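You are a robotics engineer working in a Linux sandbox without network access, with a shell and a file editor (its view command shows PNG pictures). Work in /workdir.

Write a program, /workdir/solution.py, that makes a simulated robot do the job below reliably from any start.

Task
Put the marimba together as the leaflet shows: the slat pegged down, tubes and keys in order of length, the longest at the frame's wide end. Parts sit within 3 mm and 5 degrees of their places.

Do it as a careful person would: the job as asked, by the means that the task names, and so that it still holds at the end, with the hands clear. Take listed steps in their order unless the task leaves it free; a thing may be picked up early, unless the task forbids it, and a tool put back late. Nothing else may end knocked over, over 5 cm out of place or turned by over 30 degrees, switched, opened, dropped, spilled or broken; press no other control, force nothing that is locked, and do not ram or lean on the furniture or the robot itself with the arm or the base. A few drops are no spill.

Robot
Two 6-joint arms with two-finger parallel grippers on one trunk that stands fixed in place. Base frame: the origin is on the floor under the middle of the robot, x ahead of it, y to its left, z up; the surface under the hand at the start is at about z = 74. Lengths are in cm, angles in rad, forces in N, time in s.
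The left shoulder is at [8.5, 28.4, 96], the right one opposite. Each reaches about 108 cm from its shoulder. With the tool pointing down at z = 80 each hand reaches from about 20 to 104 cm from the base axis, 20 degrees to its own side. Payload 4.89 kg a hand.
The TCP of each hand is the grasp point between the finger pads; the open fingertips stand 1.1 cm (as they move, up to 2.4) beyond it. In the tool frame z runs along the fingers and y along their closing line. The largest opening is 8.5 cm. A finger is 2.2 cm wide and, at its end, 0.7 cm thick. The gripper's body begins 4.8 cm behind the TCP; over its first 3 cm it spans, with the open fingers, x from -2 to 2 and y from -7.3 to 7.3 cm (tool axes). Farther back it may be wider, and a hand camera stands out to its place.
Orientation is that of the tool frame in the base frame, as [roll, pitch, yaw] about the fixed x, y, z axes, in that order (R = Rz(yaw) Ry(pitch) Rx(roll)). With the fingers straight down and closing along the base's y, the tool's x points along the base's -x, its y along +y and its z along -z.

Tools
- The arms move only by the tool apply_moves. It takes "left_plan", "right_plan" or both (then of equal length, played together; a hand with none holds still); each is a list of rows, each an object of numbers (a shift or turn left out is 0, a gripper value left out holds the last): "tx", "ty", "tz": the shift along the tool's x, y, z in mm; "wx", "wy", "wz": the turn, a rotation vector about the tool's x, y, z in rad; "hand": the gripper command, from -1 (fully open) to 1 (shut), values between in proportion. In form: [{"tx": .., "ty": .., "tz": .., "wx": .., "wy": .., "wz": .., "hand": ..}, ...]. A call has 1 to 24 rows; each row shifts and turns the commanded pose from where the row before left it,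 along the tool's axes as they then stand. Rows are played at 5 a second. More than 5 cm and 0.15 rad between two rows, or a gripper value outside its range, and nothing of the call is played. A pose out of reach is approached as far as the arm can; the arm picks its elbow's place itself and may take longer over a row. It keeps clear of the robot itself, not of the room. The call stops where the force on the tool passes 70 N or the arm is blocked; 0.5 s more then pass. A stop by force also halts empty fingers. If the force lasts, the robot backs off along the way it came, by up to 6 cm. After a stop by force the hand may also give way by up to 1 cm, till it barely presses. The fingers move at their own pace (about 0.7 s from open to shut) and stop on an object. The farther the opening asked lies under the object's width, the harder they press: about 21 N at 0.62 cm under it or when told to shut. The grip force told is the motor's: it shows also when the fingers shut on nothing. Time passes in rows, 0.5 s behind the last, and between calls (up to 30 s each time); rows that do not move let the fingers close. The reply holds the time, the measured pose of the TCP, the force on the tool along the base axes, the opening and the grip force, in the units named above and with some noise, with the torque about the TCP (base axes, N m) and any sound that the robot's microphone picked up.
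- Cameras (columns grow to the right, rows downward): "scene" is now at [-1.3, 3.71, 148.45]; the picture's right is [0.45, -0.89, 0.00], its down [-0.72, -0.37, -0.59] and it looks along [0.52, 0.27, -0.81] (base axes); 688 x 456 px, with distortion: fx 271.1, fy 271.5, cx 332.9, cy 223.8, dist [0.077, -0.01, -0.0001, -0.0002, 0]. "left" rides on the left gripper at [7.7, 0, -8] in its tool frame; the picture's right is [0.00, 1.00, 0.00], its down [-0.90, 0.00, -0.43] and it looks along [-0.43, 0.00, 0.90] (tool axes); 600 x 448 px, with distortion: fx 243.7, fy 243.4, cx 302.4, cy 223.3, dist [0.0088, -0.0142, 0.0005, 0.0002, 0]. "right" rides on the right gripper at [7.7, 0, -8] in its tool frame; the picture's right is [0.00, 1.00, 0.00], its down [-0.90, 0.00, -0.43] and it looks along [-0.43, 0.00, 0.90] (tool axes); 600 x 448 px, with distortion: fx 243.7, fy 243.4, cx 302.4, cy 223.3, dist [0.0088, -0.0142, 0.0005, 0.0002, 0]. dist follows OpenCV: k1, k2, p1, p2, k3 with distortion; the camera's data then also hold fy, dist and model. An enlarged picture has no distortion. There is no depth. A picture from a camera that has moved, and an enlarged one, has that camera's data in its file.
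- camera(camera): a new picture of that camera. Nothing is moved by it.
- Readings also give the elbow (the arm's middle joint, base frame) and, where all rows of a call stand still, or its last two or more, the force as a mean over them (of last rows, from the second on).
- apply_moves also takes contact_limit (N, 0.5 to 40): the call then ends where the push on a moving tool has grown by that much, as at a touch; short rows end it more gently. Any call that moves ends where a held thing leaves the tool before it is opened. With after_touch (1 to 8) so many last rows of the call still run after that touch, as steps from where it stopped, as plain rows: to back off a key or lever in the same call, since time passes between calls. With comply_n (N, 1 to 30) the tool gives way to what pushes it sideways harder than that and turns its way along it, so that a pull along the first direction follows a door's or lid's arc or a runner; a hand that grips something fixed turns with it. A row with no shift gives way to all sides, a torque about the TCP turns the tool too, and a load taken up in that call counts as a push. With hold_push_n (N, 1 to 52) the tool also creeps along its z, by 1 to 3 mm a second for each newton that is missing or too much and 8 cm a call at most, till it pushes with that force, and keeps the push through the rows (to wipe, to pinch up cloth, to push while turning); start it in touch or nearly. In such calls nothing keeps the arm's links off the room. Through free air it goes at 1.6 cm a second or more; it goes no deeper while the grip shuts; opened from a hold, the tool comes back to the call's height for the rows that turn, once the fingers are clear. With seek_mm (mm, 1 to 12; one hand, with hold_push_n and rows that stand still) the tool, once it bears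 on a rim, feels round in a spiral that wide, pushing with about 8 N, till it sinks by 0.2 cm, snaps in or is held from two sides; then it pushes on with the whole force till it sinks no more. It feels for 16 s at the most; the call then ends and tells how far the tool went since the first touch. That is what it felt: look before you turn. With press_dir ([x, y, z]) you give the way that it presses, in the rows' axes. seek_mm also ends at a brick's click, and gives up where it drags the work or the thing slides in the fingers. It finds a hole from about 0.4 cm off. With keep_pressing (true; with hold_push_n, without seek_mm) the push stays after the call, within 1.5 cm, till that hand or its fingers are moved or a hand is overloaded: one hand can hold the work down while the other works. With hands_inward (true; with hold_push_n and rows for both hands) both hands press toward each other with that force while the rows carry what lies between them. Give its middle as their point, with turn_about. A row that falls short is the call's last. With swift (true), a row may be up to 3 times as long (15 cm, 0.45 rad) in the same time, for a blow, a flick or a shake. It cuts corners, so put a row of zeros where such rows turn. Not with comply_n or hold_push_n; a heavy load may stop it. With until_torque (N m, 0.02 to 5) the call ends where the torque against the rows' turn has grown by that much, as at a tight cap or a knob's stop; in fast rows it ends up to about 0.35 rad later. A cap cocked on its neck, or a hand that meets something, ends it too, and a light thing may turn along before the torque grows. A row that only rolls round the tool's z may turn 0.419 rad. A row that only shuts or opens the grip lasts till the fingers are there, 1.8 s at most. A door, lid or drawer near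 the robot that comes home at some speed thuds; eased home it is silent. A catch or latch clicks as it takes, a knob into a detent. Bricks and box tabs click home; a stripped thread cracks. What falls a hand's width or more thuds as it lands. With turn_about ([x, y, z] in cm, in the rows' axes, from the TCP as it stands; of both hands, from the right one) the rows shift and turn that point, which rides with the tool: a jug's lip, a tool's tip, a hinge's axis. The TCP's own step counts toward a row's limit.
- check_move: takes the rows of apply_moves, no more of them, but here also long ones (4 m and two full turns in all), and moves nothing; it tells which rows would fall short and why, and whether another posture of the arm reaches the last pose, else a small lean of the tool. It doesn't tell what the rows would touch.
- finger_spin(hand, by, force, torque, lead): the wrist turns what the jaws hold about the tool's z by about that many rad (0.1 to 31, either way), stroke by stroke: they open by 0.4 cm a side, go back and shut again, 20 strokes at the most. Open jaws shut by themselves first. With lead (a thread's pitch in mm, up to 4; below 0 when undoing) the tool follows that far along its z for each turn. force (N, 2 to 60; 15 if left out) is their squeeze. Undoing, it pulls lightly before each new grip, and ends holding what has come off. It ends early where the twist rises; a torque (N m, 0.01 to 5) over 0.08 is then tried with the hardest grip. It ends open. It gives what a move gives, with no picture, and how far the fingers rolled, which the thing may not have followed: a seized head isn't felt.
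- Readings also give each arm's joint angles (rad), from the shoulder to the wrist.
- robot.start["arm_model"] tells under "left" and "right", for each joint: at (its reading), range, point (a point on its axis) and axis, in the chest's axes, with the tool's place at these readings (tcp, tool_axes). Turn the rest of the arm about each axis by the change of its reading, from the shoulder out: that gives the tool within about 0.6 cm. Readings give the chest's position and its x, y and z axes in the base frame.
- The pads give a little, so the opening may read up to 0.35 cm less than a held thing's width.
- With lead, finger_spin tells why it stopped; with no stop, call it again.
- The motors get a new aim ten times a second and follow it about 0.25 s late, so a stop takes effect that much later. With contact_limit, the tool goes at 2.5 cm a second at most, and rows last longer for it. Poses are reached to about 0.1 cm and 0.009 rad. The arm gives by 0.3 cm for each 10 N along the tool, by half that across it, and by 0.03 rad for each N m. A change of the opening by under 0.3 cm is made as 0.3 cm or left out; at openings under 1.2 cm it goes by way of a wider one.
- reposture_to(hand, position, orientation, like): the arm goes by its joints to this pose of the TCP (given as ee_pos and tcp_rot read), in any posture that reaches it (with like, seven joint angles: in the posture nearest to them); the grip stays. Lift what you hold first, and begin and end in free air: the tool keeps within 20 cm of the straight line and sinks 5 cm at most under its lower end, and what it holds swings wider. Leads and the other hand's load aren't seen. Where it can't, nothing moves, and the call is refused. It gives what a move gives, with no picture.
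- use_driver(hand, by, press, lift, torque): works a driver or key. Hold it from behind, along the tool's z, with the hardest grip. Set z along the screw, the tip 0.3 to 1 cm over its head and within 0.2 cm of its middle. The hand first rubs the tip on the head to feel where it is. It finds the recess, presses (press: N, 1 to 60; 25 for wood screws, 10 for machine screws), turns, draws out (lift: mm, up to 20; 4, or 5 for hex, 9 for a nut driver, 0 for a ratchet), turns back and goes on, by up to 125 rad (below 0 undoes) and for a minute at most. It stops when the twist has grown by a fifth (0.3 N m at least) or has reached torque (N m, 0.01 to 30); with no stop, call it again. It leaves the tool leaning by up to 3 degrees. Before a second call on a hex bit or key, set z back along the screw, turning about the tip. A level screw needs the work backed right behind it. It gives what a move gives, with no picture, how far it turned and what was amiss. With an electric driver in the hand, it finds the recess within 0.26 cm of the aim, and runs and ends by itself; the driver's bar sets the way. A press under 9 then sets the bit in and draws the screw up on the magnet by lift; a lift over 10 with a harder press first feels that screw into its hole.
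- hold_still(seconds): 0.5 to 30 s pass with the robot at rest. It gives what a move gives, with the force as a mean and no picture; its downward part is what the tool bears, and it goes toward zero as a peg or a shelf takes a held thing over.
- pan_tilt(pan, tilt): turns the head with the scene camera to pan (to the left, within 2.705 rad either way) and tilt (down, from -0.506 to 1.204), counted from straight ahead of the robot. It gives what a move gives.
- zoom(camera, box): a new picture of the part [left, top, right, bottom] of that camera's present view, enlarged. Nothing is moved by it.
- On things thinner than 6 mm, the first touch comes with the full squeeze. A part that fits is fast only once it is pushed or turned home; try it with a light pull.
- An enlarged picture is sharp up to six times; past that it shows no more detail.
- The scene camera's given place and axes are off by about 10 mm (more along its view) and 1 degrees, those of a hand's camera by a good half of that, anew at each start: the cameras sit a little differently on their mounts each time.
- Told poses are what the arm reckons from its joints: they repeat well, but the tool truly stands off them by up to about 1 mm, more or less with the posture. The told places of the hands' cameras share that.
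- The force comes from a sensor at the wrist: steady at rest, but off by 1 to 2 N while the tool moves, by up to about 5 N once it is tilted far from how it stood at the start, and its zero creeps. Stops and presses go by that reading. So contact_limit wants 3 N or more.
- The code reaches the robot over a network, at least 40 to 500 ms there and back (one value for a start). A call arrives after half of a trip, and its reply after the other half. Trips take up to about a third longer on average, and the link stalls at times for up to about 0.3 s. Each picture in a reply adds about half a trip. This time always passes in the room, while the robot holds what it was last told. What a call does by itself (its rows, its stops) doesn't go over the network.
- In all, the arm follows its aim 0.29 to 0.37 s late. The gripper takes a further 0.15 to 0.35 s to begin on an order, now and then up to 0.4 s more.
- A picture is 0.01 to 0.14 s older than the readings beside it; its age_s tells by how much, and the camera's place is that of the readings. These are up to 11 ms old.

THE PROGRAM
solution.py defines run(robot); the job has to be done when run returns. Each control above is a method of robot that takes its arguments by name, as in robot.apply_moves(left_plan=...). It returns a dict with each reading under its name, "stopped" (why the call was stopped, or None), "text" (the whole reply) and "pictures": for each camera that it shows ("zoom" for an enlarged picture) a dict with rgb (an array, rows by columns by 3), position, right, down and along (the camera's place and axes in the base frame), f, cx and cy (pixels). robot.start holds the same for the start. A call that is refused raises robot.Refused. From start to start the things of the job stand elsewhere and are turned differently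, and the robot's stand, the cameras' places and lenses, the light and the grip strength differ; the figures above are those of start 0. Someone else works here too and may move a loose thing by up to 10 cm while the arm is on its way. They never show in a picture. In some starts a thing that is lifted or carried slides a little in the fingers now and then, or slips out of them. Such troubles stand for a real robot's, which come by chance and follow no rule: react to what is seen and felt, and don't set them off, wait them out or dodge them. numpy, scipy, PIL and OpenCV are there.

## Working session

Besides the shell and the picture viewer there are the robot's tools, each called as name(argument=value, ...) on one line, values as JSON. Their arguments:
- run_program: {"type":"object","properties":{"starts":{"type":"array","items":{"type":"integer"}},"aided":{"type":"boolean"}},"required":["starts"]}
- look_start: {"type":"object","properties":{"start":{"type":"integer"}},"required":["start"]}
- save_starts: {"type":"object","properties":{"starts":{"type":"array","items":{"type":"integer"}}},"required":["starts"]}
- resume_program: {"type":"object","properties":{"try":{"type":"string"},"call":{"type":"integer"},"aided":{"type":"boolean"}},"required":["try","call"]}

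Start 0 reads:
time_s: 0.0
left_ee_pos: [58.87, 38.15, 114.33]
left_tcp_rot: [3.141, 0.0, 3.142]
left_force: [0.0, 0.0, 0.0]
left_ft_torque: [0.0, 0.0, 0.0]
left_opening: 8.51
left_grip_force: 0.0
left_joint angles: [-0.183, 0.051, 0.0, 1.518, 1.567, 1.571, -0.183]
left_elbow: [8.19, 41.69, 138.4]
right_ee_pos: [47.15, -5.51, 114.85]
right_tcp_rot: [3.14, 0.002, -3.142]
right_force: [0.0, 0.0, 0.0]
right_ft_torque: [0.0, 0.0, 0.0]
right_opening: 8.51
right_grip_force: 0.1
right_joint angles: [0.478, 0.096, 0.0, 1.456, 1.553, 1.571, 0.48]
right_elbow: [9.28, -39.48, 138.3]
chest position: [0.0, 0.0, 96.02]
chest axes: [[1.0, 0.0, 0.0], [0.0, 1.0, 0.0], [0.0, 0.0, 1.0]]
head pan, tilt: [0.469, 0.944]
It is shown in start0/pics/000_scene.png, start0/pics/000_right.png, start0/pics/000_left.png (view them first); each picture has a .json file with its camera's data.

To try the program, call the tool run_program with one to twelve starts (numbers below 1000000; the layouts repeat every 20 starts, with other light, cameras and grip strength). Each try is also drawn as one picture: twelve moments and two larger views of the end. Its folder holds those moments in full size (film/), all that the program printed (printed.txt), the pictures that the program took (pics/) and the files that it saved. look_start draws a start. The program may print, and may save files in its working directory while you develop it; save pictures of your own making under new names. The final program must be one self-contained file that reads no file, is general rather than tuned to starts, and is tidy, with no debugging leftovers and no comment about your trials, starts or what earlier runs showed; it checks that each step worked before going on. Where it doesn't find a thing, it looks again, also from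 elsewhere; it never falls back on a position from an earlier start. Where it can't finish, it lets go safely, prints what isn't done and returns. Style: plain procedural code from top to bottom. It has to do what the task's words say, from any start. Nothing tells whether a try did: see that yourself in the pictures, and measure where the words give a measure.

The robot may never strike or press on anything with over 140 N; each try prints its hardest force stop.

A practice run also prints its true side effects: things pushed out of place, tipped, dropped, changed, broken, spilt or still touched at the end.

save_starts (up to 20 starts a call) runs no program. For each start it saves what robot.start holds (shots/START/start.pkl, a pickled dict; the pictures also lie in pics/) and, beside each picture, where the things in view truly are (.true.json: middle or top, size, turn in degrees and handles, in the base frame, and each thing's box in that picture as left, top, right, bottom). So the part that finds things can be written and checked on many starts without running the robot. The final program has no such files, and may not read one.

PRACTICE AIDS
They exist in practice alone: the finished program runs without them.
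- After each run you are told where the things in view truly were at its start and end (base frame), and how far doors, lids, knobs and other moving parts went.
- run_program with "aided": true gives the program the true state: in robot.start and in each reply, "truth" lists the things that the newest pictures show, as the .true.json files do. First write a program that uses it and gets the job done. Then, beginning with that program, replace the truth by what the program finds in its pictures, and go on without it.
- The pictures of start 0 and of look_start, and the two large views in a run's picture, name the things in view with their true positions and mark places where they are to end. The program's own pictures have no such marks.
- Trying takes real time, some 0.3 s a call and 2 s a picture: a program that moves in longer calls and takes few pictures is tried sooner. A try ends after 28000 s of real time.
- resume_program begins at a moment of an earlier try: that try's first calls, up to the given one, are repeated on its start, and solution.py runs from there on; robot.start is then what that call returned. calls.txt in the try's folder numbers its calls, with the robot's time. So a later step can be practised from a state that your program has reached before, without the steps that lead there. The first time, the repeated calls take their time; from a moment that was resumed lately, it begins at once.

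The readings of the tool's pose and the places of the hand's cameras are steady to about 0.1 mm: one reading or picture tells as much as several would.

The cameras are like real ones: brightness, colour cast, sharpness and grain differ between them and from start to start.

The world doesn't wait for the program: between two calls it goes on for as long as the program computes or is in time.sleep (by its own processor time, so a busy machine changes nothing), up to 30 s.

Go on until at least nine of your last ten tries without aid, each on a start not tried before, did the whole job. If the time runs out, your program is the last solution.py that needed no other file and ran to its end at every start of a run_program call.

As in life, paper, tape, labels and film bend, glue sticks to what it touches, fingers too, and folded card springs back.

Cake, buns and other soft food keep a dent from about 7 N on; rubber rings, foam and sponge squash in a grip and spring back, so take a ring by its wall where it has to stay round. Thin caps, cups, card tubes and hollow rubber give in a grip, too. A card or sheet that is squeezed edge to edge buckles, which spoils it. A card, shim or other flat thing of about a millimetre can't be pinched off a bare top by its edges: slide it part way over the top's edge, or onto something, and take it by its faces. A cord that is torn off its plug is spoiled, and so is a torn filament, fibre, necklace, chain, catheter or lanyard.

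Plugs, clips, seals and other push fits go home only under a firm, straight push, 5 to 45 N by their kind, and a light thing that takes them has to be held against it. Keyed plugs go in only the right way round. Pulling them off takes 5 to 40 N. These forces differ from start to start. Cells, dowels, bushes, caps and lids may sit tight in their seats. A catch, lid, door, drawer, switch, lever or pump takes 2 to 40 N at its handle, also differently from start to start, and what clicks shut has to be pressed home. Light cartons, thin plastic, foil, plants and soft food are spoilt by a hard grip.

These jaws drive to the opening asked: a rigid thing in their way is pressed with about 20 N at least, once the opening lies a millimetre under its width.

```bash
cd /workdir; ls -laR . | head -50; cat start0/pics/*.json; nproc; free -g; python3 -c "import cv2, scipy, numpy; print(cv2.__version__, scipy.__version__, numpy.__version__)"
```

```text
.:
total 16
drwxr-xr-x  4 agent agent 4096 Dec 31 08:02 .
drwxr-xr-x 22 root  root  4096 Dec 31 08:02 ..
drwxr-xr-x  2 agent agent 4096 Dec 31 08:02 pics
drwxr-xr-x  3 agent agent 4096 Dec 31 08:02 start0

./pics:
total 8
drwxr-xr-x 2 agent agent 4096 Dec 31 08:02 .
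drwxr-xr-x 4 agent agent 4096 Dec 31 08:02 ..

./start0:
total 12
drwxr-xr-x 3 agent agent 4096 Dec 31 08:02 .
drwxr-xr-x 4 agent agent 4096 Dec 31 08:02 ..
drwxr-xr-x 2 agent agent 4096 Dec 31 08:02 pics

./start0/pics:
total 1260
drwxr-xr-x 2 agent agent   4096 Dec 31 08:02 .
drwxr-xr-x 3 agent agent   4096 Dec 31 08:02 ..
-rw-r--r-- 1 agent agent    271 Jan  1  1970 000_left.json
-rw-r--r-- 1 agent agent 373479 Jan  1  1970 000_left.png
-rw-r--r-- 1 agent agent    270 Jan  1  1970 000_right.json
-rw-r--r-- 1 agent agent 399618 Jan  1  1970 000_right.png
-rw-r--r-- 1 agent agent    269 Jan  1  1970 000_scene.json
-rw-r--r-- 1 agent agent 489063 Jan  1  1970 000_scene.png
{"position": [51.17, 38.15, 122.32], "right": [-0.0002, 1.0, 0.0022], "down": [0.9035, -0.0008, 0.4286], "along": [0.4286, 0.002, -0.9035], "f": 243.7, "cx": 302.4, "cy": 223.3, "fy": 243.4, "dist": [0.0088, -0.0142, 0.0005, 0.0002, 0], "model": "radial", "age_s": 0.038}{"position": [39.47, -5.43, 122.76], "right": [0.0008, 1.0, 0.0038], "down": [0.9029, -0.0023, 0.4299], "along": [0.4299, 0.003, -0.9029], "f": 243.7, "cx": 302.4, "cy": 223.3, "fy": 243.4, "dist": [0.0088, -0.0142, 0.0005, 0.0002, 0], "model": "radial", "age_s": 0.053}{"position": [-1.3, 3.71, 148.45], "right": [0.4532, -0.8914, 0.0], "down": [-0.7219, -0.367, -0.5866], "along": [0.523, 0.2659, -0.8098], "f": 271.1, "cx": 332.9, "cy": 223.8, "fy": 271.5, "dist": [0.077, -0.01, -0.0001, -0.0002, 0], "model": "radial", "age_s": 0.036}2
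               total        used        free      shared  buff/cache   available
Mem:               3           0           3           0           0           3
Swap:              0           0           0
4.12.0 1.16.1 2.3.5
```

View /workdir/start0/pics/000_scene.png

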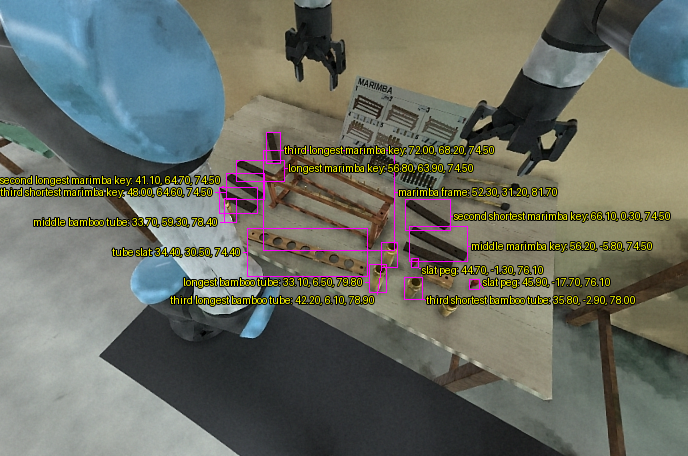

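View /workdir/start0/pics/000_right.png

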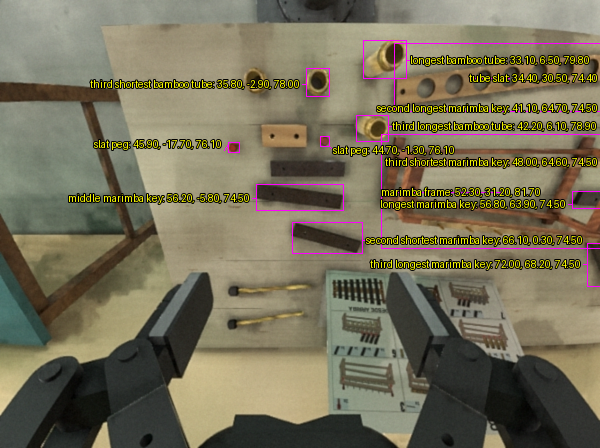

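View /workdir/start0/pics/000_left.png

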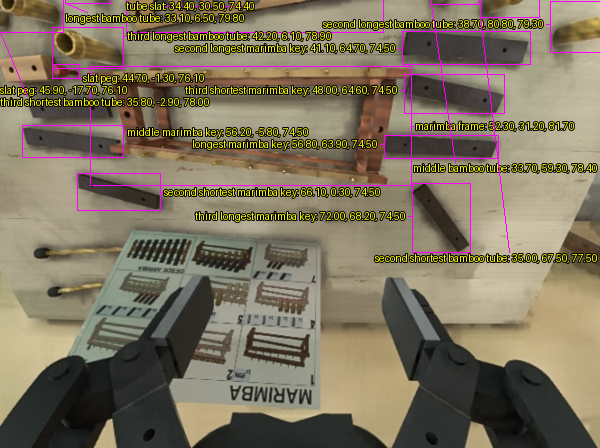

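save_starts(starts=[0,1,2,3,4,5,6,7,8,9,10,11,12,13,14,15,16,17,18,19])

```text
shots/0: start.pkl, pics/000_scene.true.json, pics/000_right.true.json, pics/000_left.true.json
shots/1: start.pkl, pics/000_scene.true.json, pics/000_right.true.json, pics/000_left.true.json
shots/2: start.pkl, pics/000_scene.true.json, pics/000_right.true.json, pics/000_left.true.json
shots/3: start.pkl, pics/000_scene.true.json, pics/000_right.true.json, pics/000_left.true.json
shots/4: start.pkl, pics/000_scene.true.json, pics/000_right.true.json, pics/000_left.true.json
shots/5: start.pkl, pics/000_scene.true.json, pics/000_right.true.json, pics/000_left.true.json
shots/6: start.pkl, pics/000_scene.true.json, pics/000_right.true.json, pics/000_left.true.json
shots/7: start.pkl, pics/000_scene.true.json, pics/000_right.true.json, pics/000_left.true.json
shots/8: start.pkl, pics/000_scene.true.json, pics/000_right.true.json, pics/000_left.true.json
shots/9: start.pkl, pics/000_scene.true.json, pics/000_right.true.json, pics/000_left.true.json
shots/10: start.pkl, pics/000_scene.true.json, pics/000_right.true.json, pics/000_left.true.json
shots/11: start.pkl, pics/000_scene.true.json, pics/000_right.true.json, pics/000_left.true.json
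shots/12: start.pkl, pics/000_scene.true.json, pics/000_right.true.json, pics/000_left.true.json
shots/13: start.pkl, pics/000_scene.true.json, pics/000_right.true.json, pics/000_left.true.json
shots/14: start.pkl, pics/000_scene.true.json, pics/000_right.true.json, pics/000_left.true.json
shots/15: start.pkl, pics/000_scene.true.json, pics/000_right.true.json, pics/000_left.true.json
shots/16: start.pkl, pics/000_scene.true.json, pics/000_right.true.json, pics/000_left.true.json
shots/17: start.pkl, pics/000_scene.true.json, pics/000_right.true.json, pics/000_left.true.json
shots/18: start.pkl, pics/000_scene.true.json, pics/000_right.true.json, pics/000_left.true.json
shots/19: start.pkl, pics/000_scene.true.json, pics/000_right.true.json, pics/000_left.true.json
```

look_start(start=1)

```text
time_s: 0.0
left_ee_pos: [57.97, 25.1, 106.29]
left_tcp_rot: [-3.138, 0.002, 3.14]
left_force: [0.0, 0.0, 0.0]
left_ft_torque: [0.0, 0.0, 0.0]
left_opening: 8.53
left_grip_force: 0.1
left_joint angles: [0.065, 0.106, 0.0, 1.665, 1.772, 1.567, 0.063]
left_elbow: [10.41, 41.0, 138.3]
right_ee_pos: [59.64, -26.79, 115.5]
right_tcp_rot: [3.142, 0.0, 3.141]
right_force: [0.0, 0.0, 0.0]
right_ft_torque: [0.0, 0.0, 0.0]
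right_opening: 8.53
right_grip_force: 0.1
right_joint angles: [0.033, 0.117, 0.0, 1.415, 1.532, 1.571, 0.033]
right_elbow: [10.88, -41.11, 138.2]
chest position: [0.0, 0.01, 95.99]
chest axes: [[1.0, 0.0, 0.0], [0.0, 1.0, 0.0], [0.0, 0.0, 1.0]]
head pan, tilt: [0.354, 0.948]
pictures: runs/002_start1/pics/000_scene.png, runs/002_start1/pics/000_right.png, runs/002_start1/pics/000_left.png
```

```bash
cd /workdir; ls shots/0 shots/0/pics; python3 -c "
import json,pickle
for c in ['scene','left','right']:
    d=json.load(open(f'shots/0/pics/000_{c}.true.json'))
    print(c, type(d))
    for t in (d if isinstance(d,list) else d.items()): print(t)
s=pickle.load(open('shots/0/start.pkl','rb'))
for k,v in s.items():
    if k!='pictures': print(k,v)
for k,v in s['pictures'].items(): print(k,{a:(b if a!='rgb' else b.shape) for a,b in v.items()})
"
```

```text
shots/0:
pics
start.pkl

shots/0/pics:
000_left.json
000_left.png
000_left.true.json
000_right.json
000_right.png
000_right.true.json
000_scene.json
000_scene.png
000_scene.true.json
scene <class 'dict'>
('time_s', 0.0)
('things', [{'name': 'marimba frame', 'centre': [52.3, 31.2, 81.7], 'size': [40.0, 18.7, 15.4], 'yaw': -93.0, 'tilt': 0, 'foot_top_z': [74.0, 89.4], 'box': [263, 150, 394, 250]}, {'name': 'tube slat', 'centre': [34.4, 30.5, 74.4], 'size': [39.0, 4.2, 0.9], 'yaw': 98.0, 'tilt': 0, 'foot_top_z': [74.0, 74.9], 'box': [247, 228, 367, 276]}, {'name': 'slat peg', 'centre': [44.7, -1.3, 76.1], 'size': [1.6, 1.6, 4.2], 'yaw': -43.0, 'tilt': 0, 'foot_top_z': [74.0, 78.2], 'box': [411, 258, 418, 267]}, {'name': 'slat peg', 'centre': [45.9, -17.7, 76.1], 'size': [1.6, 1.6, 4.2], 'yaw': -175.0, 'tilt': 0, 'foot_top_z': [74.0, 78.2], 'box': [469, 279, 479, 289]}, {'name': 'longest bamboo tube', 'centre': [33.1, 6.5, 79.8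], 'size': [3.7, 3.5, 11.6], 'yaw': 118.0, 'tilt': 0, 'foot_top_z': [74.0, 85.6], 'box': [369, 264, 386, 292]}, {'name': 'longest marimba key', 'centre': [56.8, 63.9, 74.5], 'size': [3.0, 21.0, 1.1], 'yaw': -2.0, 'tilt': 0, 'foot_top_z': [74.0, 75.1], 'box': [236, 160, 284, 181]}, {'name': 'second longest bamboo tube', 'centre': [38.7, 80.8, 79.3], 'size': [3.7, 3.5, 10.7], 'yaw': -167.0, 'tilt': 0, 'foot_top_z': [74.0, 84.7]}, {'name': 'second longest marimba key', 'centre': [41.1, 64.7, 74.5], 'size': [3.0, 19.9, 1.1], 'yaw': 177.0, 'tilt': 0, 'foot_top_z': [74.0, 75.1], 'box': [219, 187, 257, 213]}, {'name': 'third longest bamboo tube', 'centre': [42.2, 6.1, 78.9], 'size': [3.7, 3.5, 9.8], 'yaw': 126.0, 'tilt': 0, 'foot_top_z': [74.0, 83.8], 'box': [381, 242, 397, 267]}, {'name': 'third longest marimba key', 'centre': [72.0, 68.2, 74.5], 'size': [3.0, 18.9, 1.1], 'yaw': 133.0, 'tilt': 0, 'foot_top_z': [74.0, 75.1], 'box': [266, 132, 280, 163]}, {'name': 'middle bamboo tube', 'centre': [33.7, 59.3, 78.4], 'size': [3.7, 3.5, 8.9], 'yaw': 33.0, 'tilt': 0, 'foot_top_z': [74.0, 82.9], 'box': [224, 198, 236, 222]}, {'name': 'middle marimba key', 'centre': [56.2, -5.8, 74.5], 'size': [3.0, 17.8, 1.1], 'yaw': -8.0, 'tilt': 0, 'foot_top_z': [74.0, 75.1], 'box': [409, 226, 467, 261]}, {'name': 'third shortest bamboo tube', 'centre': [35.8, -2.9, 78.0], 'size': [3.7, 3.5, 8.0], 'yaw': 136.0, 'tilt': 0, 'foot_top_z': [74.0, 82.0], 'box': [404, 277, 422, 299]}, {'name': 'third shortest marimba key', 'centre': [48.0, 64.6, 74.5], 'size': [3.0, 16.8, 1.1], 'yaw': 170.0, 'tilt': 0, 'foot_top_z': [74.0, 75.1], 'box': [226, 173, 264, 199]}, {'name': 'second shortest bamboo tube', 'centre': [35.0, 67.5, 77.5], 'size': [3.7, 3.5, 7.1], 'yaw': -102.0, 'tilt': 0, 'foot_top_z': [74.0, 81.1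]}, {'name': 'second shortest marimba key', 'centre': [66.1, 0.3, 74.5], 'size': [3.0, 15.7, 1.1], 'yaw': -17.0, 'tilt': 0, 'foot_top_z': [74.0, 75.1], 'box': [405, 199, 450, 230]}])
left <class 'dict'>
('time_s', 0.0)
('things', [{'name': 'marimba frame', 'centre': [52.3, 31.2, 81.7], 'size': [40.0, 18.7, 15.4], 'yaw': -93.0, 'tilt': 0, 'foot_top_z': [74.0, 89.4], 'box': [90, 66, 411, 185]}, {'name': 'tube slat', 'centre': [34.4, 30.5, 74.4], 'size': [39.0, 4.2, 0.9], 'yaw': 98.0, 'tilt': 0, 'foot_top_z': [74.0, 74.9], 'box': [126, -26, 383, 32]}, {'name': 'slat peg', 'centre': [44.7, -1.3, 76.1], 'size': [1.6, 1.6, 4.2], 'yaw': -43.0, 'tilt': 0, 'foot_top_z': [74.0, 78.2], 'box': [52, 64, 79, 78]}, {'name': 'slat peg', 'centre': [45.9, -17.7, 76.1], 'size': [1.6, 1.6, 4.2], 'yaw': -175.0, 'tilt': 0, 'foot_top_z': [74.0, 78.2], 'box': [-18, 79, -1, 90]}, {'name': 'longest bamboo tube', 'centre': [33.1, 6.5, 79.8], 'size': [3.7, 3.5, 11.6], 'yaw': 118.0, 'tilt': 0, 'foot_top_z': [74.0, 85.6], 'box': [65, -21, 110, 3]}, {'name': 'longest marimba key', 'centre': [56.8, 63.9, 74.5], 'size': [3.0, 21.0, 1.1], 'yaw': -2.0, 'tilt': 0, 'foot_top_z': [74.0, 75.1], 'box': [384, 135, 498, 158]}, {'name': 'second longest bamboo tube', 'centre': [38.7, 80.8, 79.3], 'size': [3.7, 3.5, 10.7], 'yaw': -167.0, 'tilt': 0, 'foot_top_z': [74.0, 84.7], 'box': [550, 1, 618, 52]}, {'name': 'second longest marimba key', 'centre': [41.1, 64.7, 74.5], 'size': [3.0, 19.9, 1.1], 'yaw': 177.0, 'tilt': 0, 'foot_top_z': [74.0, 75.1], 'box': [402, 31, 530, 64]}, {'name': 'third longest bamboo tube', 'centre': [42.2, 6.1, 78.9], 'size': [3.7, 3.5, 9.8], 'yaw': 126.0, 'tilt': 0, 'foot_top_z': [74.0, 83.8], 'box': [52, 27, 123, 68]}, {'name': 'third longest marimba key', 'centre': [72.0, 68.2, 74.5], 'size':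 [3.0, 18.9, 1.1], 'yaw': 133.0, 'tilt': 0, 'foot_top_z': [74.0, 75.1], 'box': [412, 183, 470, 252]}, {'name': 'middle bamboo tube', 'centre': [33.7, 59.3, 78.4], 'size': [3.7, 3.5, 8.9], 'yaw': 33.0, 'tilt': 0, 'foot_top_z': [74.0, 82.9], 'box': [431, -25, 479, 4]}, {'name': 'middle marimba key', 'centre': [56.2, -5.8, 74.5], 'size': [3.0, 17.8, 1.1], 'yaw': -8.0, 'tilt': 0, 'foot_top_z': [74.0, 75.1], 'box': [22, 125, 123, 157]}, {'name': 'third shortest bamboo tube', 'centre': [35.8, -2.9, 78.0], 'size': [3.7, 3.5, 8.0], 'yaw': 136.0, 'tilt': 0, 'foot_top_z': [74.0, 82.0], 'box': [-8, -16, 63, 32]}, {'name': 'third shortest marimba key', 'centre': [48.0, 64.6, 74.5], 'size': [3.0, 16.8, 1.1], 'yaw': 170.0, 'tilt': 0, 'foot_top_z': [74.0, 75.1], 'box': [404, 74, 504, 113]}, {'name': 'second shortest bamboo tube', 'centre': [35.0, 67.5, 77.5], 'size': [3.7, 3.5, 7.1], 'yaw': -102.0, 'tilt': 0, 'foot_top_z': [74.0, 81.1], 'box': [480, -22, 539, 17]}, {'name': 'second shortest marimba key', 'centre': [66.1, 0.3, 74.5], 'size': [3.0, 15.7, 1.1], 'yaw': -17.0, 'tilt': 0, 'foot_top_z': [74.0, 75.1], 'box': [77, 173, 160, 210]}])
right <class 'dict'>
('time_s', 0.0)
('things', [{'name': 'marimba frame', 'centre': [52.3, 31.2, 81.7], 'size': [40.0, 18.7, 15.4], 'yaw': -93.0, 'tilt': 0, 'foot_top_z': [74.0, 89.4], 'box': [381, 134, 629, 248]}, {'name': 'tube slat', 'centre': [34.4, 30.5, 74.4], 'size': [39.0, 4.2, 0.9], 'yaw': 98.0, 'tilt': 0, 'foot_top_z': [74.0, 74.9], 'box': [394, 43, 624, 111]}, {'name': 'slat peg', 'centre': [44.7, -1.3, 76.1], 'size': [1.6, 1.6, 4.2], 'yaw': -43.0, 'tilt': 0, 'foot_top_z': [74.0, 78.2], 'box': [320, 136, 329, 146]}, {'name': 'slat peg', 'centre': [45.9, -17.7, 76.1], 'size': [1.6, 1.6, 4.2], 'yaw': -175.0, 'tilt': 0, 'foot_top_z': [74.0,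 78.2], 'box': [228, 142, 239, 152]}, {'name': 'longest bamboo tube', 'centre': [33.1, 6.5, 79.8], 'size': [3.7, 3.5, 11.6], 'yaw': 118.0, 'tilt': 0, 'foot_top_z': [74.0, 85.6], 'box': [363, 40, 406, 78]}, {'name': 'longest marimba key', 'centre': [56.8, 63.9, 74.5], 'size': [3.0, 21.0, 1.1], 'yaw': -2.0, 'tilt': 0, 'foot_top_z': [74.0, 75.1], 'box': [572, 191, 629, 208]}, {'name': 'second longest bamboo tube', 'centre': [38.7, 80.8, 79.3], 'size': [3.7, 3.5, 10.7], 'yaw': -167.0, 'tilt': 0, 'foot_top_z': [74.0, 84.7]}, {'name': 'second longest marimba key', 'centre': [41.1, 64.7, 74.5], 'size': [3.0, 19.9, 1.1], 'yaw': 177.0, 'tilt': 0, 'foot_top_z': [74.0, 75.1], 'box': [610, 112, 626, 130]}, {'name': 'third longest bamboo tube', 'centre': [42.2, 6.1, 78.9], 'size': [3.7, 3.5, 9.8], 'yaw': 126.0, 'tilt': 0, 'foot_top_z': [74.0, 83.8], 'box': [356, 115, 388, 141]}, {'name': 'third longest marimba key', 'centre': [72.0, 68.2, 74.5], 'size': [3.0, 18.9, 1.1], 'yaw': 133.0, 'tilt': 0, 'foot_top_z': [74.0, 75.1], 'box': [587, 243, 620, 286]}, {'name': 'middle bamboo tube', 'centre': [33.7, 59.3, 78.4], 'size': [3.7, 3.5, 8.9], 'yaw': 33.0, 'tilt': 0, 'foot_top_z': [74.0, 82.9]}, {'name': 'middle marimba key', 'centre': [56.2, -5.8, 74.5], 'size': [3.0, 17.8, 1.1], 'yaw': -8.0, 'tilt': 0, 'foot_top_z': [74.0, 75.1], 'box': [256, 184, 343, 210]}, {'name': 'third shortest bamboo tube', 'centre': [35.8, -2.9, 78.0], 'size': [3.7, 3.5, 8.0], 'yaw': 136.0, 'tilt': 0, 'foot_top_z': [74.0, 82.0], 'box': [306, 68, 329, 96]}, {'name': 'third shortest marimba key', 'centre': [48.0, 64.6, 74.5], 'size': [3.0, 16.8, 1.1], 'yaw': 170.0, 'tilt': 0, 'foot_top_z': [74.0, 75.1], 'box': [609, 144, 628, 154]}, {'name': 'second shortest bamboo tube', 'centre': [35.0, 67.5, 77.5], 'size': [3.7,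 3.5, 7.1], 'yaw': -102.0, 'tilt': 0, 'foot_top_z': [74.0, 81.1]}, {'name': 'second shortest marimba key', 'centre': [66.1, 0.3, 74.5], 'size': [3.0, 15.7, 1.1], 'yaw': -17.0, 'tilt': 0, 'foot_top_z': [74.0, 75.1], 'box': [292, 222, 362, 253]}])
stopped None
text time_s: 0.0
left_ee_pos: [58.87, 38.15, 114.33]
left_tcp_rot: [3.141, 0.0, 3.142]
left_force: [0.0, 0.0, 0.0]
left_ft_torque: [0.0, 0.0, 0.0]
left_opening: 8.51
left_grip_force: 0.0
left_joint angles: [-0.183, 0.051, 0.0, 1.518, 1.567, 1.571, -0.183]
left_elbow: [8.19, 41.69, 138.4]
right_ee_pos: [47.15, -5.51, 114.85]
right_tcp_rot: [3.14, 0.002, -3.142]
right_force: [0.0, 0.0, 0.0]
right_ft_torque: [0.0, 0.0, 0.0]
right_opening: 8.51
right_grip_force: 0.1
right_joint angles: [0.478, 0.096, 0.0, 1.456, 1.553, 1.571, 0.48]
right_elbow: [9.28, -39.48, 138.3]
chest position: [0.0, 0.0, 96.02]
chest axes: [[1.0, 0.0, 0.0], [0.0, 1.0, 0.0], [0.0, 0.0, 1.0]]
head pan, tilt: [0.469, 0.944]
time_s 0.0
left_ee_pos [58.87, 38.15, 114.33]
left_tcp_rot [3.141, 0.0, 3.142]
left_force [0.0, 0.0, 0.0]
left_ft_torque [0.0, 0.0, 0.0]
left_opening 8.51
left_grip_force 0.0
left_joint angles [-0.183, 0.051, 0.0, 1.518, 1.567, 1.571, -0.183]
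left_elbow [8.19, 41.69, 138.4]
right_ee_pos [47.15, -5.51, 114.85]
right_tcp_rot [3.14, 0.002, -3.142]
right_force [0.0, 0.0, 0.0]
right_ft_torque [0.0, 0.0, 0.0]
right_opening 8.51
right_grip_force 0.1
right_joint angles [0.478, 0.096, 0.0, 1.456, 1.553, 1.571, 0.48]
right_elbow [9.28, -39.48, 138.3]
chest position [0.0, 0.0, 96.02]
chest axes [[1.0, 0.0, 0.0], [0.0, 1.0, 0.0], [0.0, 0.0, 1.0]]
head pan, tilt [0.469, 0.944]
arm_model {'left': {'at': [-0.18291, 0.04992, 0.0, 1.51844, 1.568, 1.5708, -0.18274], 'range': [[-2.96706, 2.96706], [-1.65806, 1.95477], [0.0, 0.0], [0.03491, 2.86234], [-1.15192, 4.76475], [-2.96706, 2.96706], [-3.05433, 3.05433]], 'point': [[6.0, 42.0, 0.0], [8.51, 28.43, 0.0], [8.51, 28.43, 0.0], [8.22, 41.7, 42.45], [46.76, 48.83, 42.54], [49.07, 36.34, 42.54], [58.9, 38.15, 32.54]], 'axis': [[0.0, 0.0, -1.0], [-0.1818, 0.9833, 0.0], [0.0, 0.0, 0.0], [-0.1818, 0.9833, 0.0], [0.1818, -0.9833, 0.0], [0.9833, 0.1818, -0.0005], [0.0005, 0.0001, 1.0]], 'slides': [False, False, False, False, False, False, False], 'tcp': [58.89, 38.15, 18.33], 'tool_axes': [[-1.0, -0.0001, 0.0005], [-0.0001, 1.0, -0.0001], [-0.0005, -0.0001, -1.0]]}, 'right': {'at': [0.47892, 0.09669, 0.0, 1.4556, 1.55387, 1.56992, 0.47962], 'range': [[-2.96706, 2.96706], [-1.65806, 1.95477], [0.0, 0.0], [0.03491, 2.86234], [-1.15192, 4.76475], [-2.96706, 2.96706], [-3.05433, 3.05433]], 'point': [[6.0, -42.0, 0.0], [-0.36, -29.75, 0.0], [-0.36, -29.75, 0.0], [9.32, -39.49, 42.3], [44.11, -21.43, 43.03], [38.25, -10.16, 43.03], [47.14, -5.53, 33.04]], 'axis': [[0.0, 0.0, 1.0], [-0.4608, 0.8875, 0.0], [0.0, 0.0, 0.0], [-0.4608, 0.8875, 0.0], [0.4608, -0.8875, 0.0], [-0.8875, -0.4608, -0.0016], [0.0011, 0.0015, -1.0]], 'slides': [False, False, False, False, False, False, False], 'tcp': [47.15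, -5.51, 18.84], 'tool_axes': [[-1.0, 0.0008, -0.0011], [0.0008, 1.0, 0.0015], [0.0011, 0.0015, -1.0]]}}
scene {'position': array([ -1.3 ,   3.71, 148.45]), 'right': array([ 0.4532, -0.8914,  0.    ]), 'down': array([-0.7219, -0.367 , -0.5866]), 'along': array([ 0.523 ,  0.2659, -0.8098]), 'f': 271.1, 'cx': 332.9, 'cy': 223.8, 'fy': 271.5, 'dist': array([ 0.077 , -0.01  , -0.0001, -0.0002,  0.    ]), 'model': 'radial', 'age_s': 0.036, 'rgb': (456, 688, 3)}
right {'position': array([ 39.47,  -5.43, 122.76]), 'right': array([8.0e-04, 1.0e+00, 3.8e-03]), 'down': array([ 0.9029, -0.0023,  0.4299]), 'along': array([ 0.4299,  0.003 , -0.9029]), 'f': 243.7, 'cx': 302.4, 'cy': 223.3, 'fy': 243.4, 'dist': array([ 0.0088, -0.0142,  0.0005,  0.0002,  0.    ]), 'model': 'radial', 'age_s': 0.053, 'rgb': (448, 600, 3)}
left {'position': array([ 51.17,  38.15, 122.32]), 'right': array([-2.0e-04,  1.0e+00,  2.2e-03]), 'down': array([ 9.035e-01, -8.000e-04,  4.286e-01]), 'along': array([ 0.4286,  0.002 , -0.9035]), 'f': 243.7, 'cx': 302.4, 'cy': 223.3, 'fy': 243.4, 'dist': array([ 0.0088, -0.0142,  0.0005,  0.0002,  0.    ]), 'model': 'radial', 'age_s': 0.038, 'rgb': (448, 600, 3)}
```

View /workdir/runs/002_start1/pics/000_scene.png

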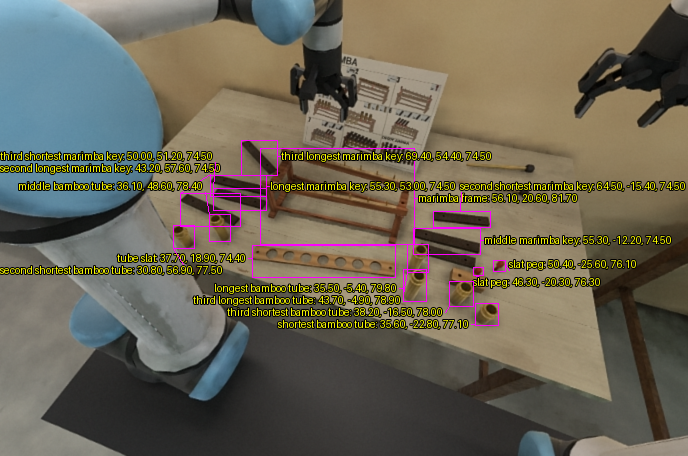

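```bash
cd /workdir; cat > /workdir/lsstarts.py <<'E'
import json,pickle,numpy as np
from PIL import Image
for s in range(20):
    th={}
    for c in ['scene','left','right']:
        d=json.load(open(f'shots/{s}/pics/000_{c}.true.json'))
        for t in d['things']:
            th[(t['name'],tuple(t['centre']))]=t
        ex=[k for k in d if k not in('things','time_s')]
        if ex: print(ex)
    st=pickle.load(open(f'shots/{s}/start.pkl','rb'))
    print('==',s,st['left_ee_pos'],st['right_ee_pos'],st['chest position'],len(th))
    sh=lambda n:n.replace('marimba ','').replace('bamboo ','').replace('second ','2').replace('third ','3').replace('longest ','L').replace('shortest ','S').replace('middle ','M')
    print('; '.join(f"{sh(t['name'])} {t['centre'][0]:.0f},{t['centre'][1]:.0f}"+(f" y{t['yaw']:.0f}" if 'tube' not in t['name'][-4:] and 'peg' not in t['name'] else '')+(f" {t['size']} {t['foot_top_z']}" if 'frame' in t['name'] else '') for t in th.values()))
ims=[pickle.load(open(f'shots/{s}/start.pkl','rb'))['pictures']['scene']['rgb'] for s in range(20)]
for k in range(2):
    Image.fromarray(np.vstack([np.hstack([ims[k*9+r*3+c][30:400,60:660] for c in range(3)]) for r in range(3)])).save(f'pics/mont{k}.png')
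E
python3 lsstarts.py
```

```text
== 0 [58.87, 38.15, 114.33] [47.15, -5.51, 114.85] [0.0, 0.0, 96.02] 16
frame 52,31 y-93 [40.0, 18.7, 15.4] [74.0, 89.4]; tube slat 34,30 y98; slat peg 45,-1; slat peg 46,-18; Ltube 33,6; Lkey 57,64 y-2; 2Ltube 39,81; 2Lkey 41,65 y177; 3Ltube 42,6; 3Lkey 72,68 y133; Mtube 34,59; Mkey 56,-6 y-8; 3Stube 36,-3; 3Skey 48,65 y170; 2Stube 35,68; 2Skey 66,0 y-17
== 1 [57.97, 25.1, 106.29] [59.64, -26.79, 115.5] [0.0, 0.01, 95.99] 16
frame 56,21 y-89 [40.0, 18.7, 15.4] [74.0, 89.4]; tube slat 38,19 y-79; slat peg 46,-20; slat peg 50,-26; Ltube 36,-5; Lkey 55,53 y-177; 2Lkey 43,58 y-9; 3Ltube 44,-5; 3Lkey 69,54 y147; Mtube 36,49; Mkey 55,-12 y1; 3Stube 38,-16; 3Skey 50,51 y1; 2Stube 31,57; 2Skey 64,-15 y-169; Stube 36,-23
== 2 [59.26, 18.82, 109.79] [56.98, -36.35, 115.41] [0.01, 0.01, 96.0] 16
frame 62,16 y-83 [40.0, 18.7, 15.4] [74.0, 89.4]; tube slat 45,16 y-94; slat peg 55,-17; slat peg 48,-31; Ltube 44,-13; Lkey 66,53 y0; 2Ltube 45,58; 2Lkey 53,57 y-178; 3Ltube 52,-10; 3Lkey 82,51 y-84; Mtube 42,41; Mkey 67,-21 y5; 3Stube 42,-31; 3Skey 60,51 y-3; 2Stube 42,47; 2Skey 72,-15 y-2
== 3 [55.03, 10.96, 109.49] [48.38, -36.68, 110.2] [0.01, 0.01, 96.01] 16
frame 50,11 y-93 [40.0, 18.7, 15.4] [74.0, 89.4]; tube slat 35,16 y-87; slat peg 30,-22; slat peg 35,-31; Ltube 33,-9; Lkey 59,46 y-14; 2Ltube 38,57; 2Lkey 44,44 y0; 3Ltube 43,-16; 3Lkey 72,44 y14; Mtube 34,43; Mkey 56,-20 y8; 3Stube 27,-28; 3Skey 50,45 y5; 2Stube 38,50; 2Skey 64,-25 y173
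== 4 [54.68, 26.92, 109.9] [64.12, -21.25, 105.97] [0.0, -0.02, 95.99] 16
frame 54,24 y-91 [40.0, 18.7, 15.4] [74.0, 89.4]; tube slat 37,24 y-89; slat peg 35,-14; slat peg 46,-21; Ltube 33,-1; Lkey 56,64 y1; 2Ltube 31,62; 2Lkey 38,58 y8; 3Ltube 43,-4; 3Lkey 66,62 y-174; Mtube 31,50; Mkey 57,-12 y-7; 3Stube 38,-28; 3Skey 45,63 y-6; 2Stube 30,56; 2Skey 71,-14 y-27
== 5 [54.9, 11.22, 110.31] [54.18, -38.83, 107.97] [0.0, -0.02, 95.99] 16
frame 56,13 y-88 [40.0, 18.7, 15.4] [74.0, 89.4]; tube slat 37,15 y-103; slat peg 44,-19; slat peg 59,-32; Ltube 35,-18; Lkey 55,48 y1; 2Ltube 35,58; 2Lkey 42,48 y7; 3Ltube 44,-12; 3Lkey 75,51 y103; Mtube 36,39; Mkey 57,-19 y11; 3Stube 38,-35; 3Skey 49,50 y-1; 2Stube 32,52; 2Skey 66,-21 y-180
== 6 [47.44, -0.07, 114.09] [52.82, -50.6, 111.45] [0.01, 0.01, 96.0] 16
frame 52,7 y-90 [40.0, 18.7, 15.4] [74.0, 89.4]; tube slat 35,9 y-83; slat peg 44,-15; slat peg 46,-21; Ltube 31,-20; Lkey 55,48 y-2; 2Ltube 38,54; 2Lkey 44,47 y4; 3Ltube 37,-18; 3Lkey 64,39 y18; Mtube 37,33; Mkey 56,-24 y0; 3Stube 40,-38; 3Skey 50,44 y0; 2Stube 35,46; 2Skey 68,-25 y133
== 7 [55.26, 25.16, 108.35] [65.7, -33.04, 109.33] [0.01, 0.01, 95.98] 16
frame 62,20 y-74 [40.0, 18.7, 15.4] [74.0, 89.4]; tube slat 42,22 y-93; slat peg 45,-16; slat peg 58,-33; Ltube 42,-7; Lkey 61,54 y0; 2Ltube 38,68; 2Lkey 49,60 y179; 3Ltube 49,-6; 3Lkey 80,54 y94; Mtube 36,49; Mkey 62,-12 y-4; 3Stube 41,-21; 3Skey 55,57 y177; 2Stube 42,61; 2Skey 70,-15 y11
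== 8 [65.5, 36.62, 105.36] [58.69, -20.89, 113.3] [-0.01, 0.01, 96.0] 16
frame 56,26 y-96 [40.0, 18.7, 15.4] [74.0, 89.4]; tube slat 38,27 y-94; slat peg 49,-8; slat peg 44,-14; Ltube 40,-0; Lkey 61,62 y-7; 2Lkey 47,61 y-8; 3Ltube 51,1; 3Lkey 75,61 y2; Mtube 41,52; Mkey 62,-10 y8; 3Stube 47,-21; 3Skey 54,59 y-2; 2Skey 73,-14 y23; Stube 37,-8; Skey 55,-13 y5
== 9 [54.16, 71.63, 105.38] [59.69, -20.74, 104.68] [0.01, -0.0, 96.01] 16
frame 50,24 y-99 [40.0, 18.7, 15.4] [74.0, 89.4]; tube slat 29,23 y-82; slat peg 35,-4; slat peg 40,-16; Ltube 30,-5; Lkey 50,59 y2; 2Ltube 26,70; 2Lkey 34,65 y9; 3Ltube 41,-2; 3Lkey 62,60 y-23; Mkey 51,-12 y-2; 3Stube 34,-27; 3Skey 43,63 y3; 2Skey 59,-10 y8; Stube 31,-12; Skey 46,-7 y1
== 10 [54.21, 24.51, 109.88] [54.81, -32.24, 113.08] [0.0, 0.0, 96.01] 16
frame 57,20 y-83 [40.0, 18.7, 15.4] [74.0, 89.4]; tube slat 38,24 y-84; slat peg 49,-7; slat peg 50,-12; Ltube 38,0; Lkey 64,58 y-2; 2Ltube 44,63; 2Lkey 49,54 y0; 3Ltube 43,-9; 3Lkey 76,54 y2; Mtube 36,48; Mkey 60,-13 y2; 3Stube 42,-33; 3Skey 56,52 y16; 2Stube 44,50; 2Skey 71,-16 y-20
== 11 [58.42, 18.7, 114.16] [60.12, -36.92, 112.35] [-0.01, -0.02, 96.01] 16
frame 56,14 y-85 [40.0, 18.7, 15.4] [74.0, 89.4]; tube slat 38,14 y-92; slat peg 48,-26; slat peg 38,-32; Ltube 44,-15; Lkey 61,52 y176; 2Ltube 41,67; 2Lkey 49,52 y1; 3Ltube 50,-13; 3Lkey 72,46 y47; Mtube 40,38; Mkey 62,-18 y2; 3Stube 42,-22; 3Skey 54,49 y0; 2Stube 40,46; 2Skey 77,-9 y84
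== 12 [55.6, 30.93, 109.58] [54.18, -14.46, 115.39] [-0.02, -0.01, 96.0] 16
frame 61,30 y-89 [40.0, 18.7, 15.4] [74.0, 89.4]; tube slat 39,31 y-86; slat peg 45,-12; slat peg 52,-22; Ltube 41,3; Lkey 60,72 y-176; 2Ltube 48,81; 2Lkey 47,61 y-5; 3Ltube 48,5; 3Lkey 76,71 y173; Mtube 37,54; Mkey 66,-10 y171; 3Stube 41,-18; 3Skey 54,67 y-6; 2Stube 38,68; 2Skey 74,3 y180
== 13 [48.96, 39.51, 115.19] [54.57, -12.75, 113.81] [0.0, -0.02, 95.98] 16
frame 47,28 y-79 [40.0, 18.7, 15.4] [74.0, 89.4]; tube slat 26,31 y-91; slat peg 33,-4; slat peg 43,-18; Ltube 30,2; Lkey 50,68 y-4; 2Ltube 35,81; 2Lkey 38,64 y-2; 3Ltube 38,3; 3Lkey 59,68 y170; Mtube 24,54; Mkey 52,-4 y0; 3Stube 27,-13; 3Skey 44,62 y0; 2Stube 28,72; 2Skey 69,2 y73
== 14 [62.79, 28.91, 113.26] [51.32, -22.53, 108.23] [0.01, -0.0, 96.01] 16
frame 50,21 y-94 [40.0, 18.7, 15.4] [74.0, 89.4]; tube slat 33,18 y-91; slat peg 37,-15; slat peg 37,-33; Ltube 30,-8; Lkey 53,56 y-9; 2Lkey 38,55 y5; 3Ltube 38,-8; 3Lkey 65,58 y179; Mtube 28,41; Mkey 52,-11 y-11; 3Stube 27,-20; 3Skey 45,54 y3; 2Stube 30,48; 2Skey 60,-9 y168; Stube 30,-14
== 15 [55.53, 32.4, 113.33] [53.76, -16.0, 104.79] [-0.0, -0.0, 95.99] 16
frame 53,25 y-106 [40.0, 18.7, 15.4] [74.0, 89.4]; tube slat 30,26 y-91; slat peg 33,1; slat peg 35,-16; Ltube 28,-0; Lkey 51,60 y0; 2Ltube 39,76; 2Lkey 37,62 y-6; 3Ltube 39,-1; 3Lkey 59,60 y4; Mtube 29,54; Mkey 52,-15 y5; 3Stube 35,-22; 3Skey 43,59 y178; 2Stube 29,63; 2Skey 75,4 y28
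== 16 [54.33, 13.84, 110.53] [65.12, -33.72, 108.18] [0.0, -0.0, 96.01] 16
frame 54,15 y-86 [40.0, 18.7, 15.4] [74.0, 89.4]; tube slat 33,11 y-92; slat peg 43,-16; slat peg 40,-35; Ltube 31,-12; Lkey 58,49 y-18; 2Ltube 36,57; 2Lkey 44,48 y-1; 3Ltube 41,-9; 3Lkey 74,56 y146; Mtube 35,37; Mkey 55,-19 y-1; 3Stube 35,-27; 3Skey 50,51 y4; 2Stube 31,44; 2Skey 67,-17 y67
== 17 [53.93, 15.28, 111.83] [60.89, -26.47, 114.15] [0.0, -0.01, 96.0] 16
frame 60,15 y-86 [40.0, 18.7, 15.4] [74.0, 89.4]; tube slat 44,16 y-95; slat peg 45,-9; slat peg 40,-29; Ltube 38,-10; Lkey 61,51 y5; 2Ltube 39,62; 2Lkey 47,51 y4; 3Ltube 50,-10; 3Lkey 86,37 y84; Mtube 39,41; Mkey 62,-23 y0; 3Stube 39,-25; 3Skey 53,49 y-8; 2Stube 41,52; 2Skey 74,-16 y6
== 18 [54.99, 22.75, 109.33] [64.14, -28.93, 110.1] [0.0, -0.0, 96.01] 16
frame 51,21 y-95 [40.0, 18.7, 15.4] [74.0, 89.4]; tube slat 35,21 y-89; slat peg 45,-16; slat peg 51,-22; Ltube 32,-4; Lkey 58,57 y2; 2Ltube 34,63; 2Lkey 44,54 y3; 3Ltube 35,-10; 3Lkey 70,50 y29; Mtube 35,46; Mkey 60,-17 y9; 3Stube 32,-26; 3Skey 52,53 y-3; 2Stube 31,53; 2Skey 72,-4 y-57
== 19 [57.78, 24.85, 114.65] [52.14, -20.62, 112.3] [-0.0, -0.0, 95.99] 16
frame 55,19 y-84 [40.0, 18.7, 15.4] [74.0, 89.4]; tube slat 39,20 y-90; slat peg 50,-9; slat peg 48,-30; Ltube 38,-5; Lkey 61,56 y7; 2Ltube 38,58; 2Lkey 49,59 y-2; 3Ltube 44,-10; 3Lkey 86,52 y108; Mtube 45,45; Mkey 60,-14 y0; 3Stube 39,-25; 3Skey 54,52 y1; 2Stube 37,48; 2Skey 69,-15 y-169
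```

View /workdir/pics/mont0.png

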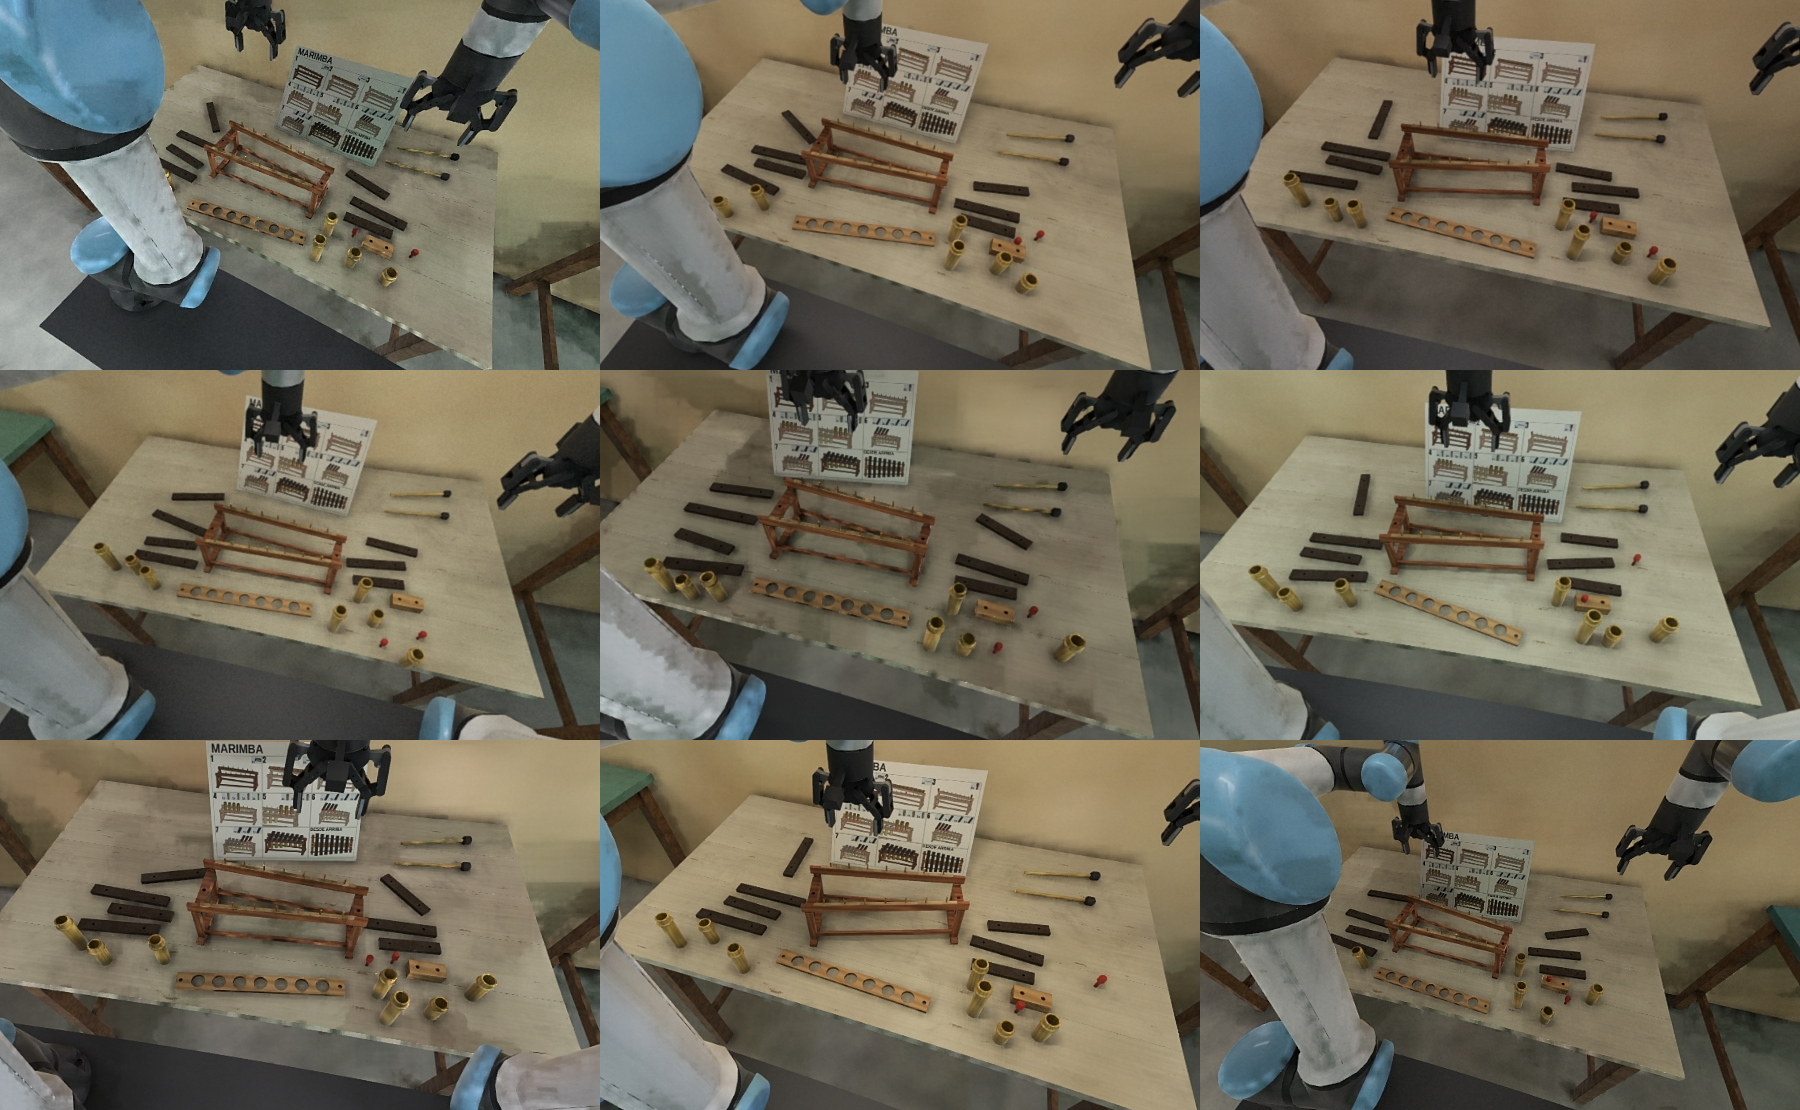

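```bash
cd /workdir; mkdir -p dev; cat > dev/base.py <<'E'
import numpy as np, cv2, pickle, time
from scipy.spatial.transform import Rotation as Rot
from PIL import Image
S={}
def note(r):
    for k,v in r.items():
        if k!='pictures': S[k]=v
    return r
def pose(h):
    return np.array(S[h+'_ee_pos'],float), Rot.from_euler('xyz',S[h+'_tcp_rot']).as_matrix()
def down(yaw=0.,pitch=0.):
    return Rot.from_euler('z',yaw).as_matrix()@Rot.from_euler('y',pitch).as_matrix()@np.diag([-1.,1,-1])
def rows_to(p0,R0,p1,R1,step=4.5,turn=0.14):
    w=Rot.from_matrix(R0.T@R1).as_rotvec()
    n=int(max(1,np.ceil(np.linalg.norm(p1-p0)/step),np.ceil(np.linalg.norm(w)/turn)))
    out=[];R=R0
    for i in range(n):
        t=R.T@(p1-p0)/n*10
        out.append(dict(zip(['tx','ty','tz','wx','wy','wz'],map(float,[*t,*(w/n)]))))
        R=R@Rot.from_rotvec(w/n).as_matrix()
    return out
def go(robot,h,p,R=None,step=4.5,**kw):
    p0,R0=pose(h)
    rows=rows_to(p0,R0,np.array(p,float),R0 if R is None else R,step)
    for i in range(0,len(rows),24):
        r=note(robot.apply_moves(**{h+'_plan':rows[i:i+24]},**kw))
        if r['stopped']: break
    print(h,'->',np.round(p,2),S[h+'_ee_pos'],S[h+'_tcp_rot'],S[h+'_force'],r['stopped'],S['time_s'])
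    return r
def keep(name,pic):
    pickle.dump({k:pic[k] for k in pic},open(name+'.pkl','wb'))
    Image.fromarray(pic['rgb']).save(name+'.png')
E
cat dev/base.py > solution.py; cat >> solution.py <<'E'
def run(robot):
    note(robot.start)
    print([a for a in dir(robot) if not a.startswith('_')])
    print(robot.start.get('truth'))
    t=time.time()
    r=go(robot,'left',[50,55,115],down())
    print(r['text'],list(r['pictures'].keys()),time.time()-t)
    r=robot.camera(camera='scene'); print(r['text']); keep('scene',r['pictures']['scene'])
    r=robot.zoom(camera='scene',box=[290,50,470,190]); print(r['text']); keep('leaf',r['pictures']['zoom'])
    print({k:v for k,v in r['pictures']['zoom'].items() if k!='rgb'})
    go(robot,'left',[62,16,110],down(0,-0.5))
    r=robot.camera(camera='left'); keep('leafh',r['pictures']['left'])
    go(robot,'left',[64,16,108],down(0,0.44))
    r=robot.camera(camera='left'); keep('frame',r['pictures']['left'])
    print(r.get('truth'))
    r=robot.zoom(camera='left',box=[50,100,300,290]); keep('framez1',r['pictures']['zoom'])
    r=robot.zoom(camera='left',box=[300,100,550,290]); keep('framez2',r['pictures']['zoom'])
    print({k:v for k,v in r['pictures']['zoom'].items() if k!='rgb'})
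    go(robot,'left',[50,16,95],down(0,0.3))
    r=robot.camera(camera='left'); keep('slat',r['pictures']['left'])
    go(robot,'right',[52,-22,95],down(0,0))
    r=robot.camera(camera='right'); keep('parts',r['pictures']['right'])
    print(r.get('truth'))
    r=robot.zoom(camera='scene',box=[400,200,560,330]); keep('partsz',r['pictures']['zoom'])
    go(robot,'left',[50,55,115],down())
    r=robot.zoom(camera='scene',box=[240,140,420,300]); keep('framez',r['pictures']['zoom'])
E
```

```text
(no output)
```

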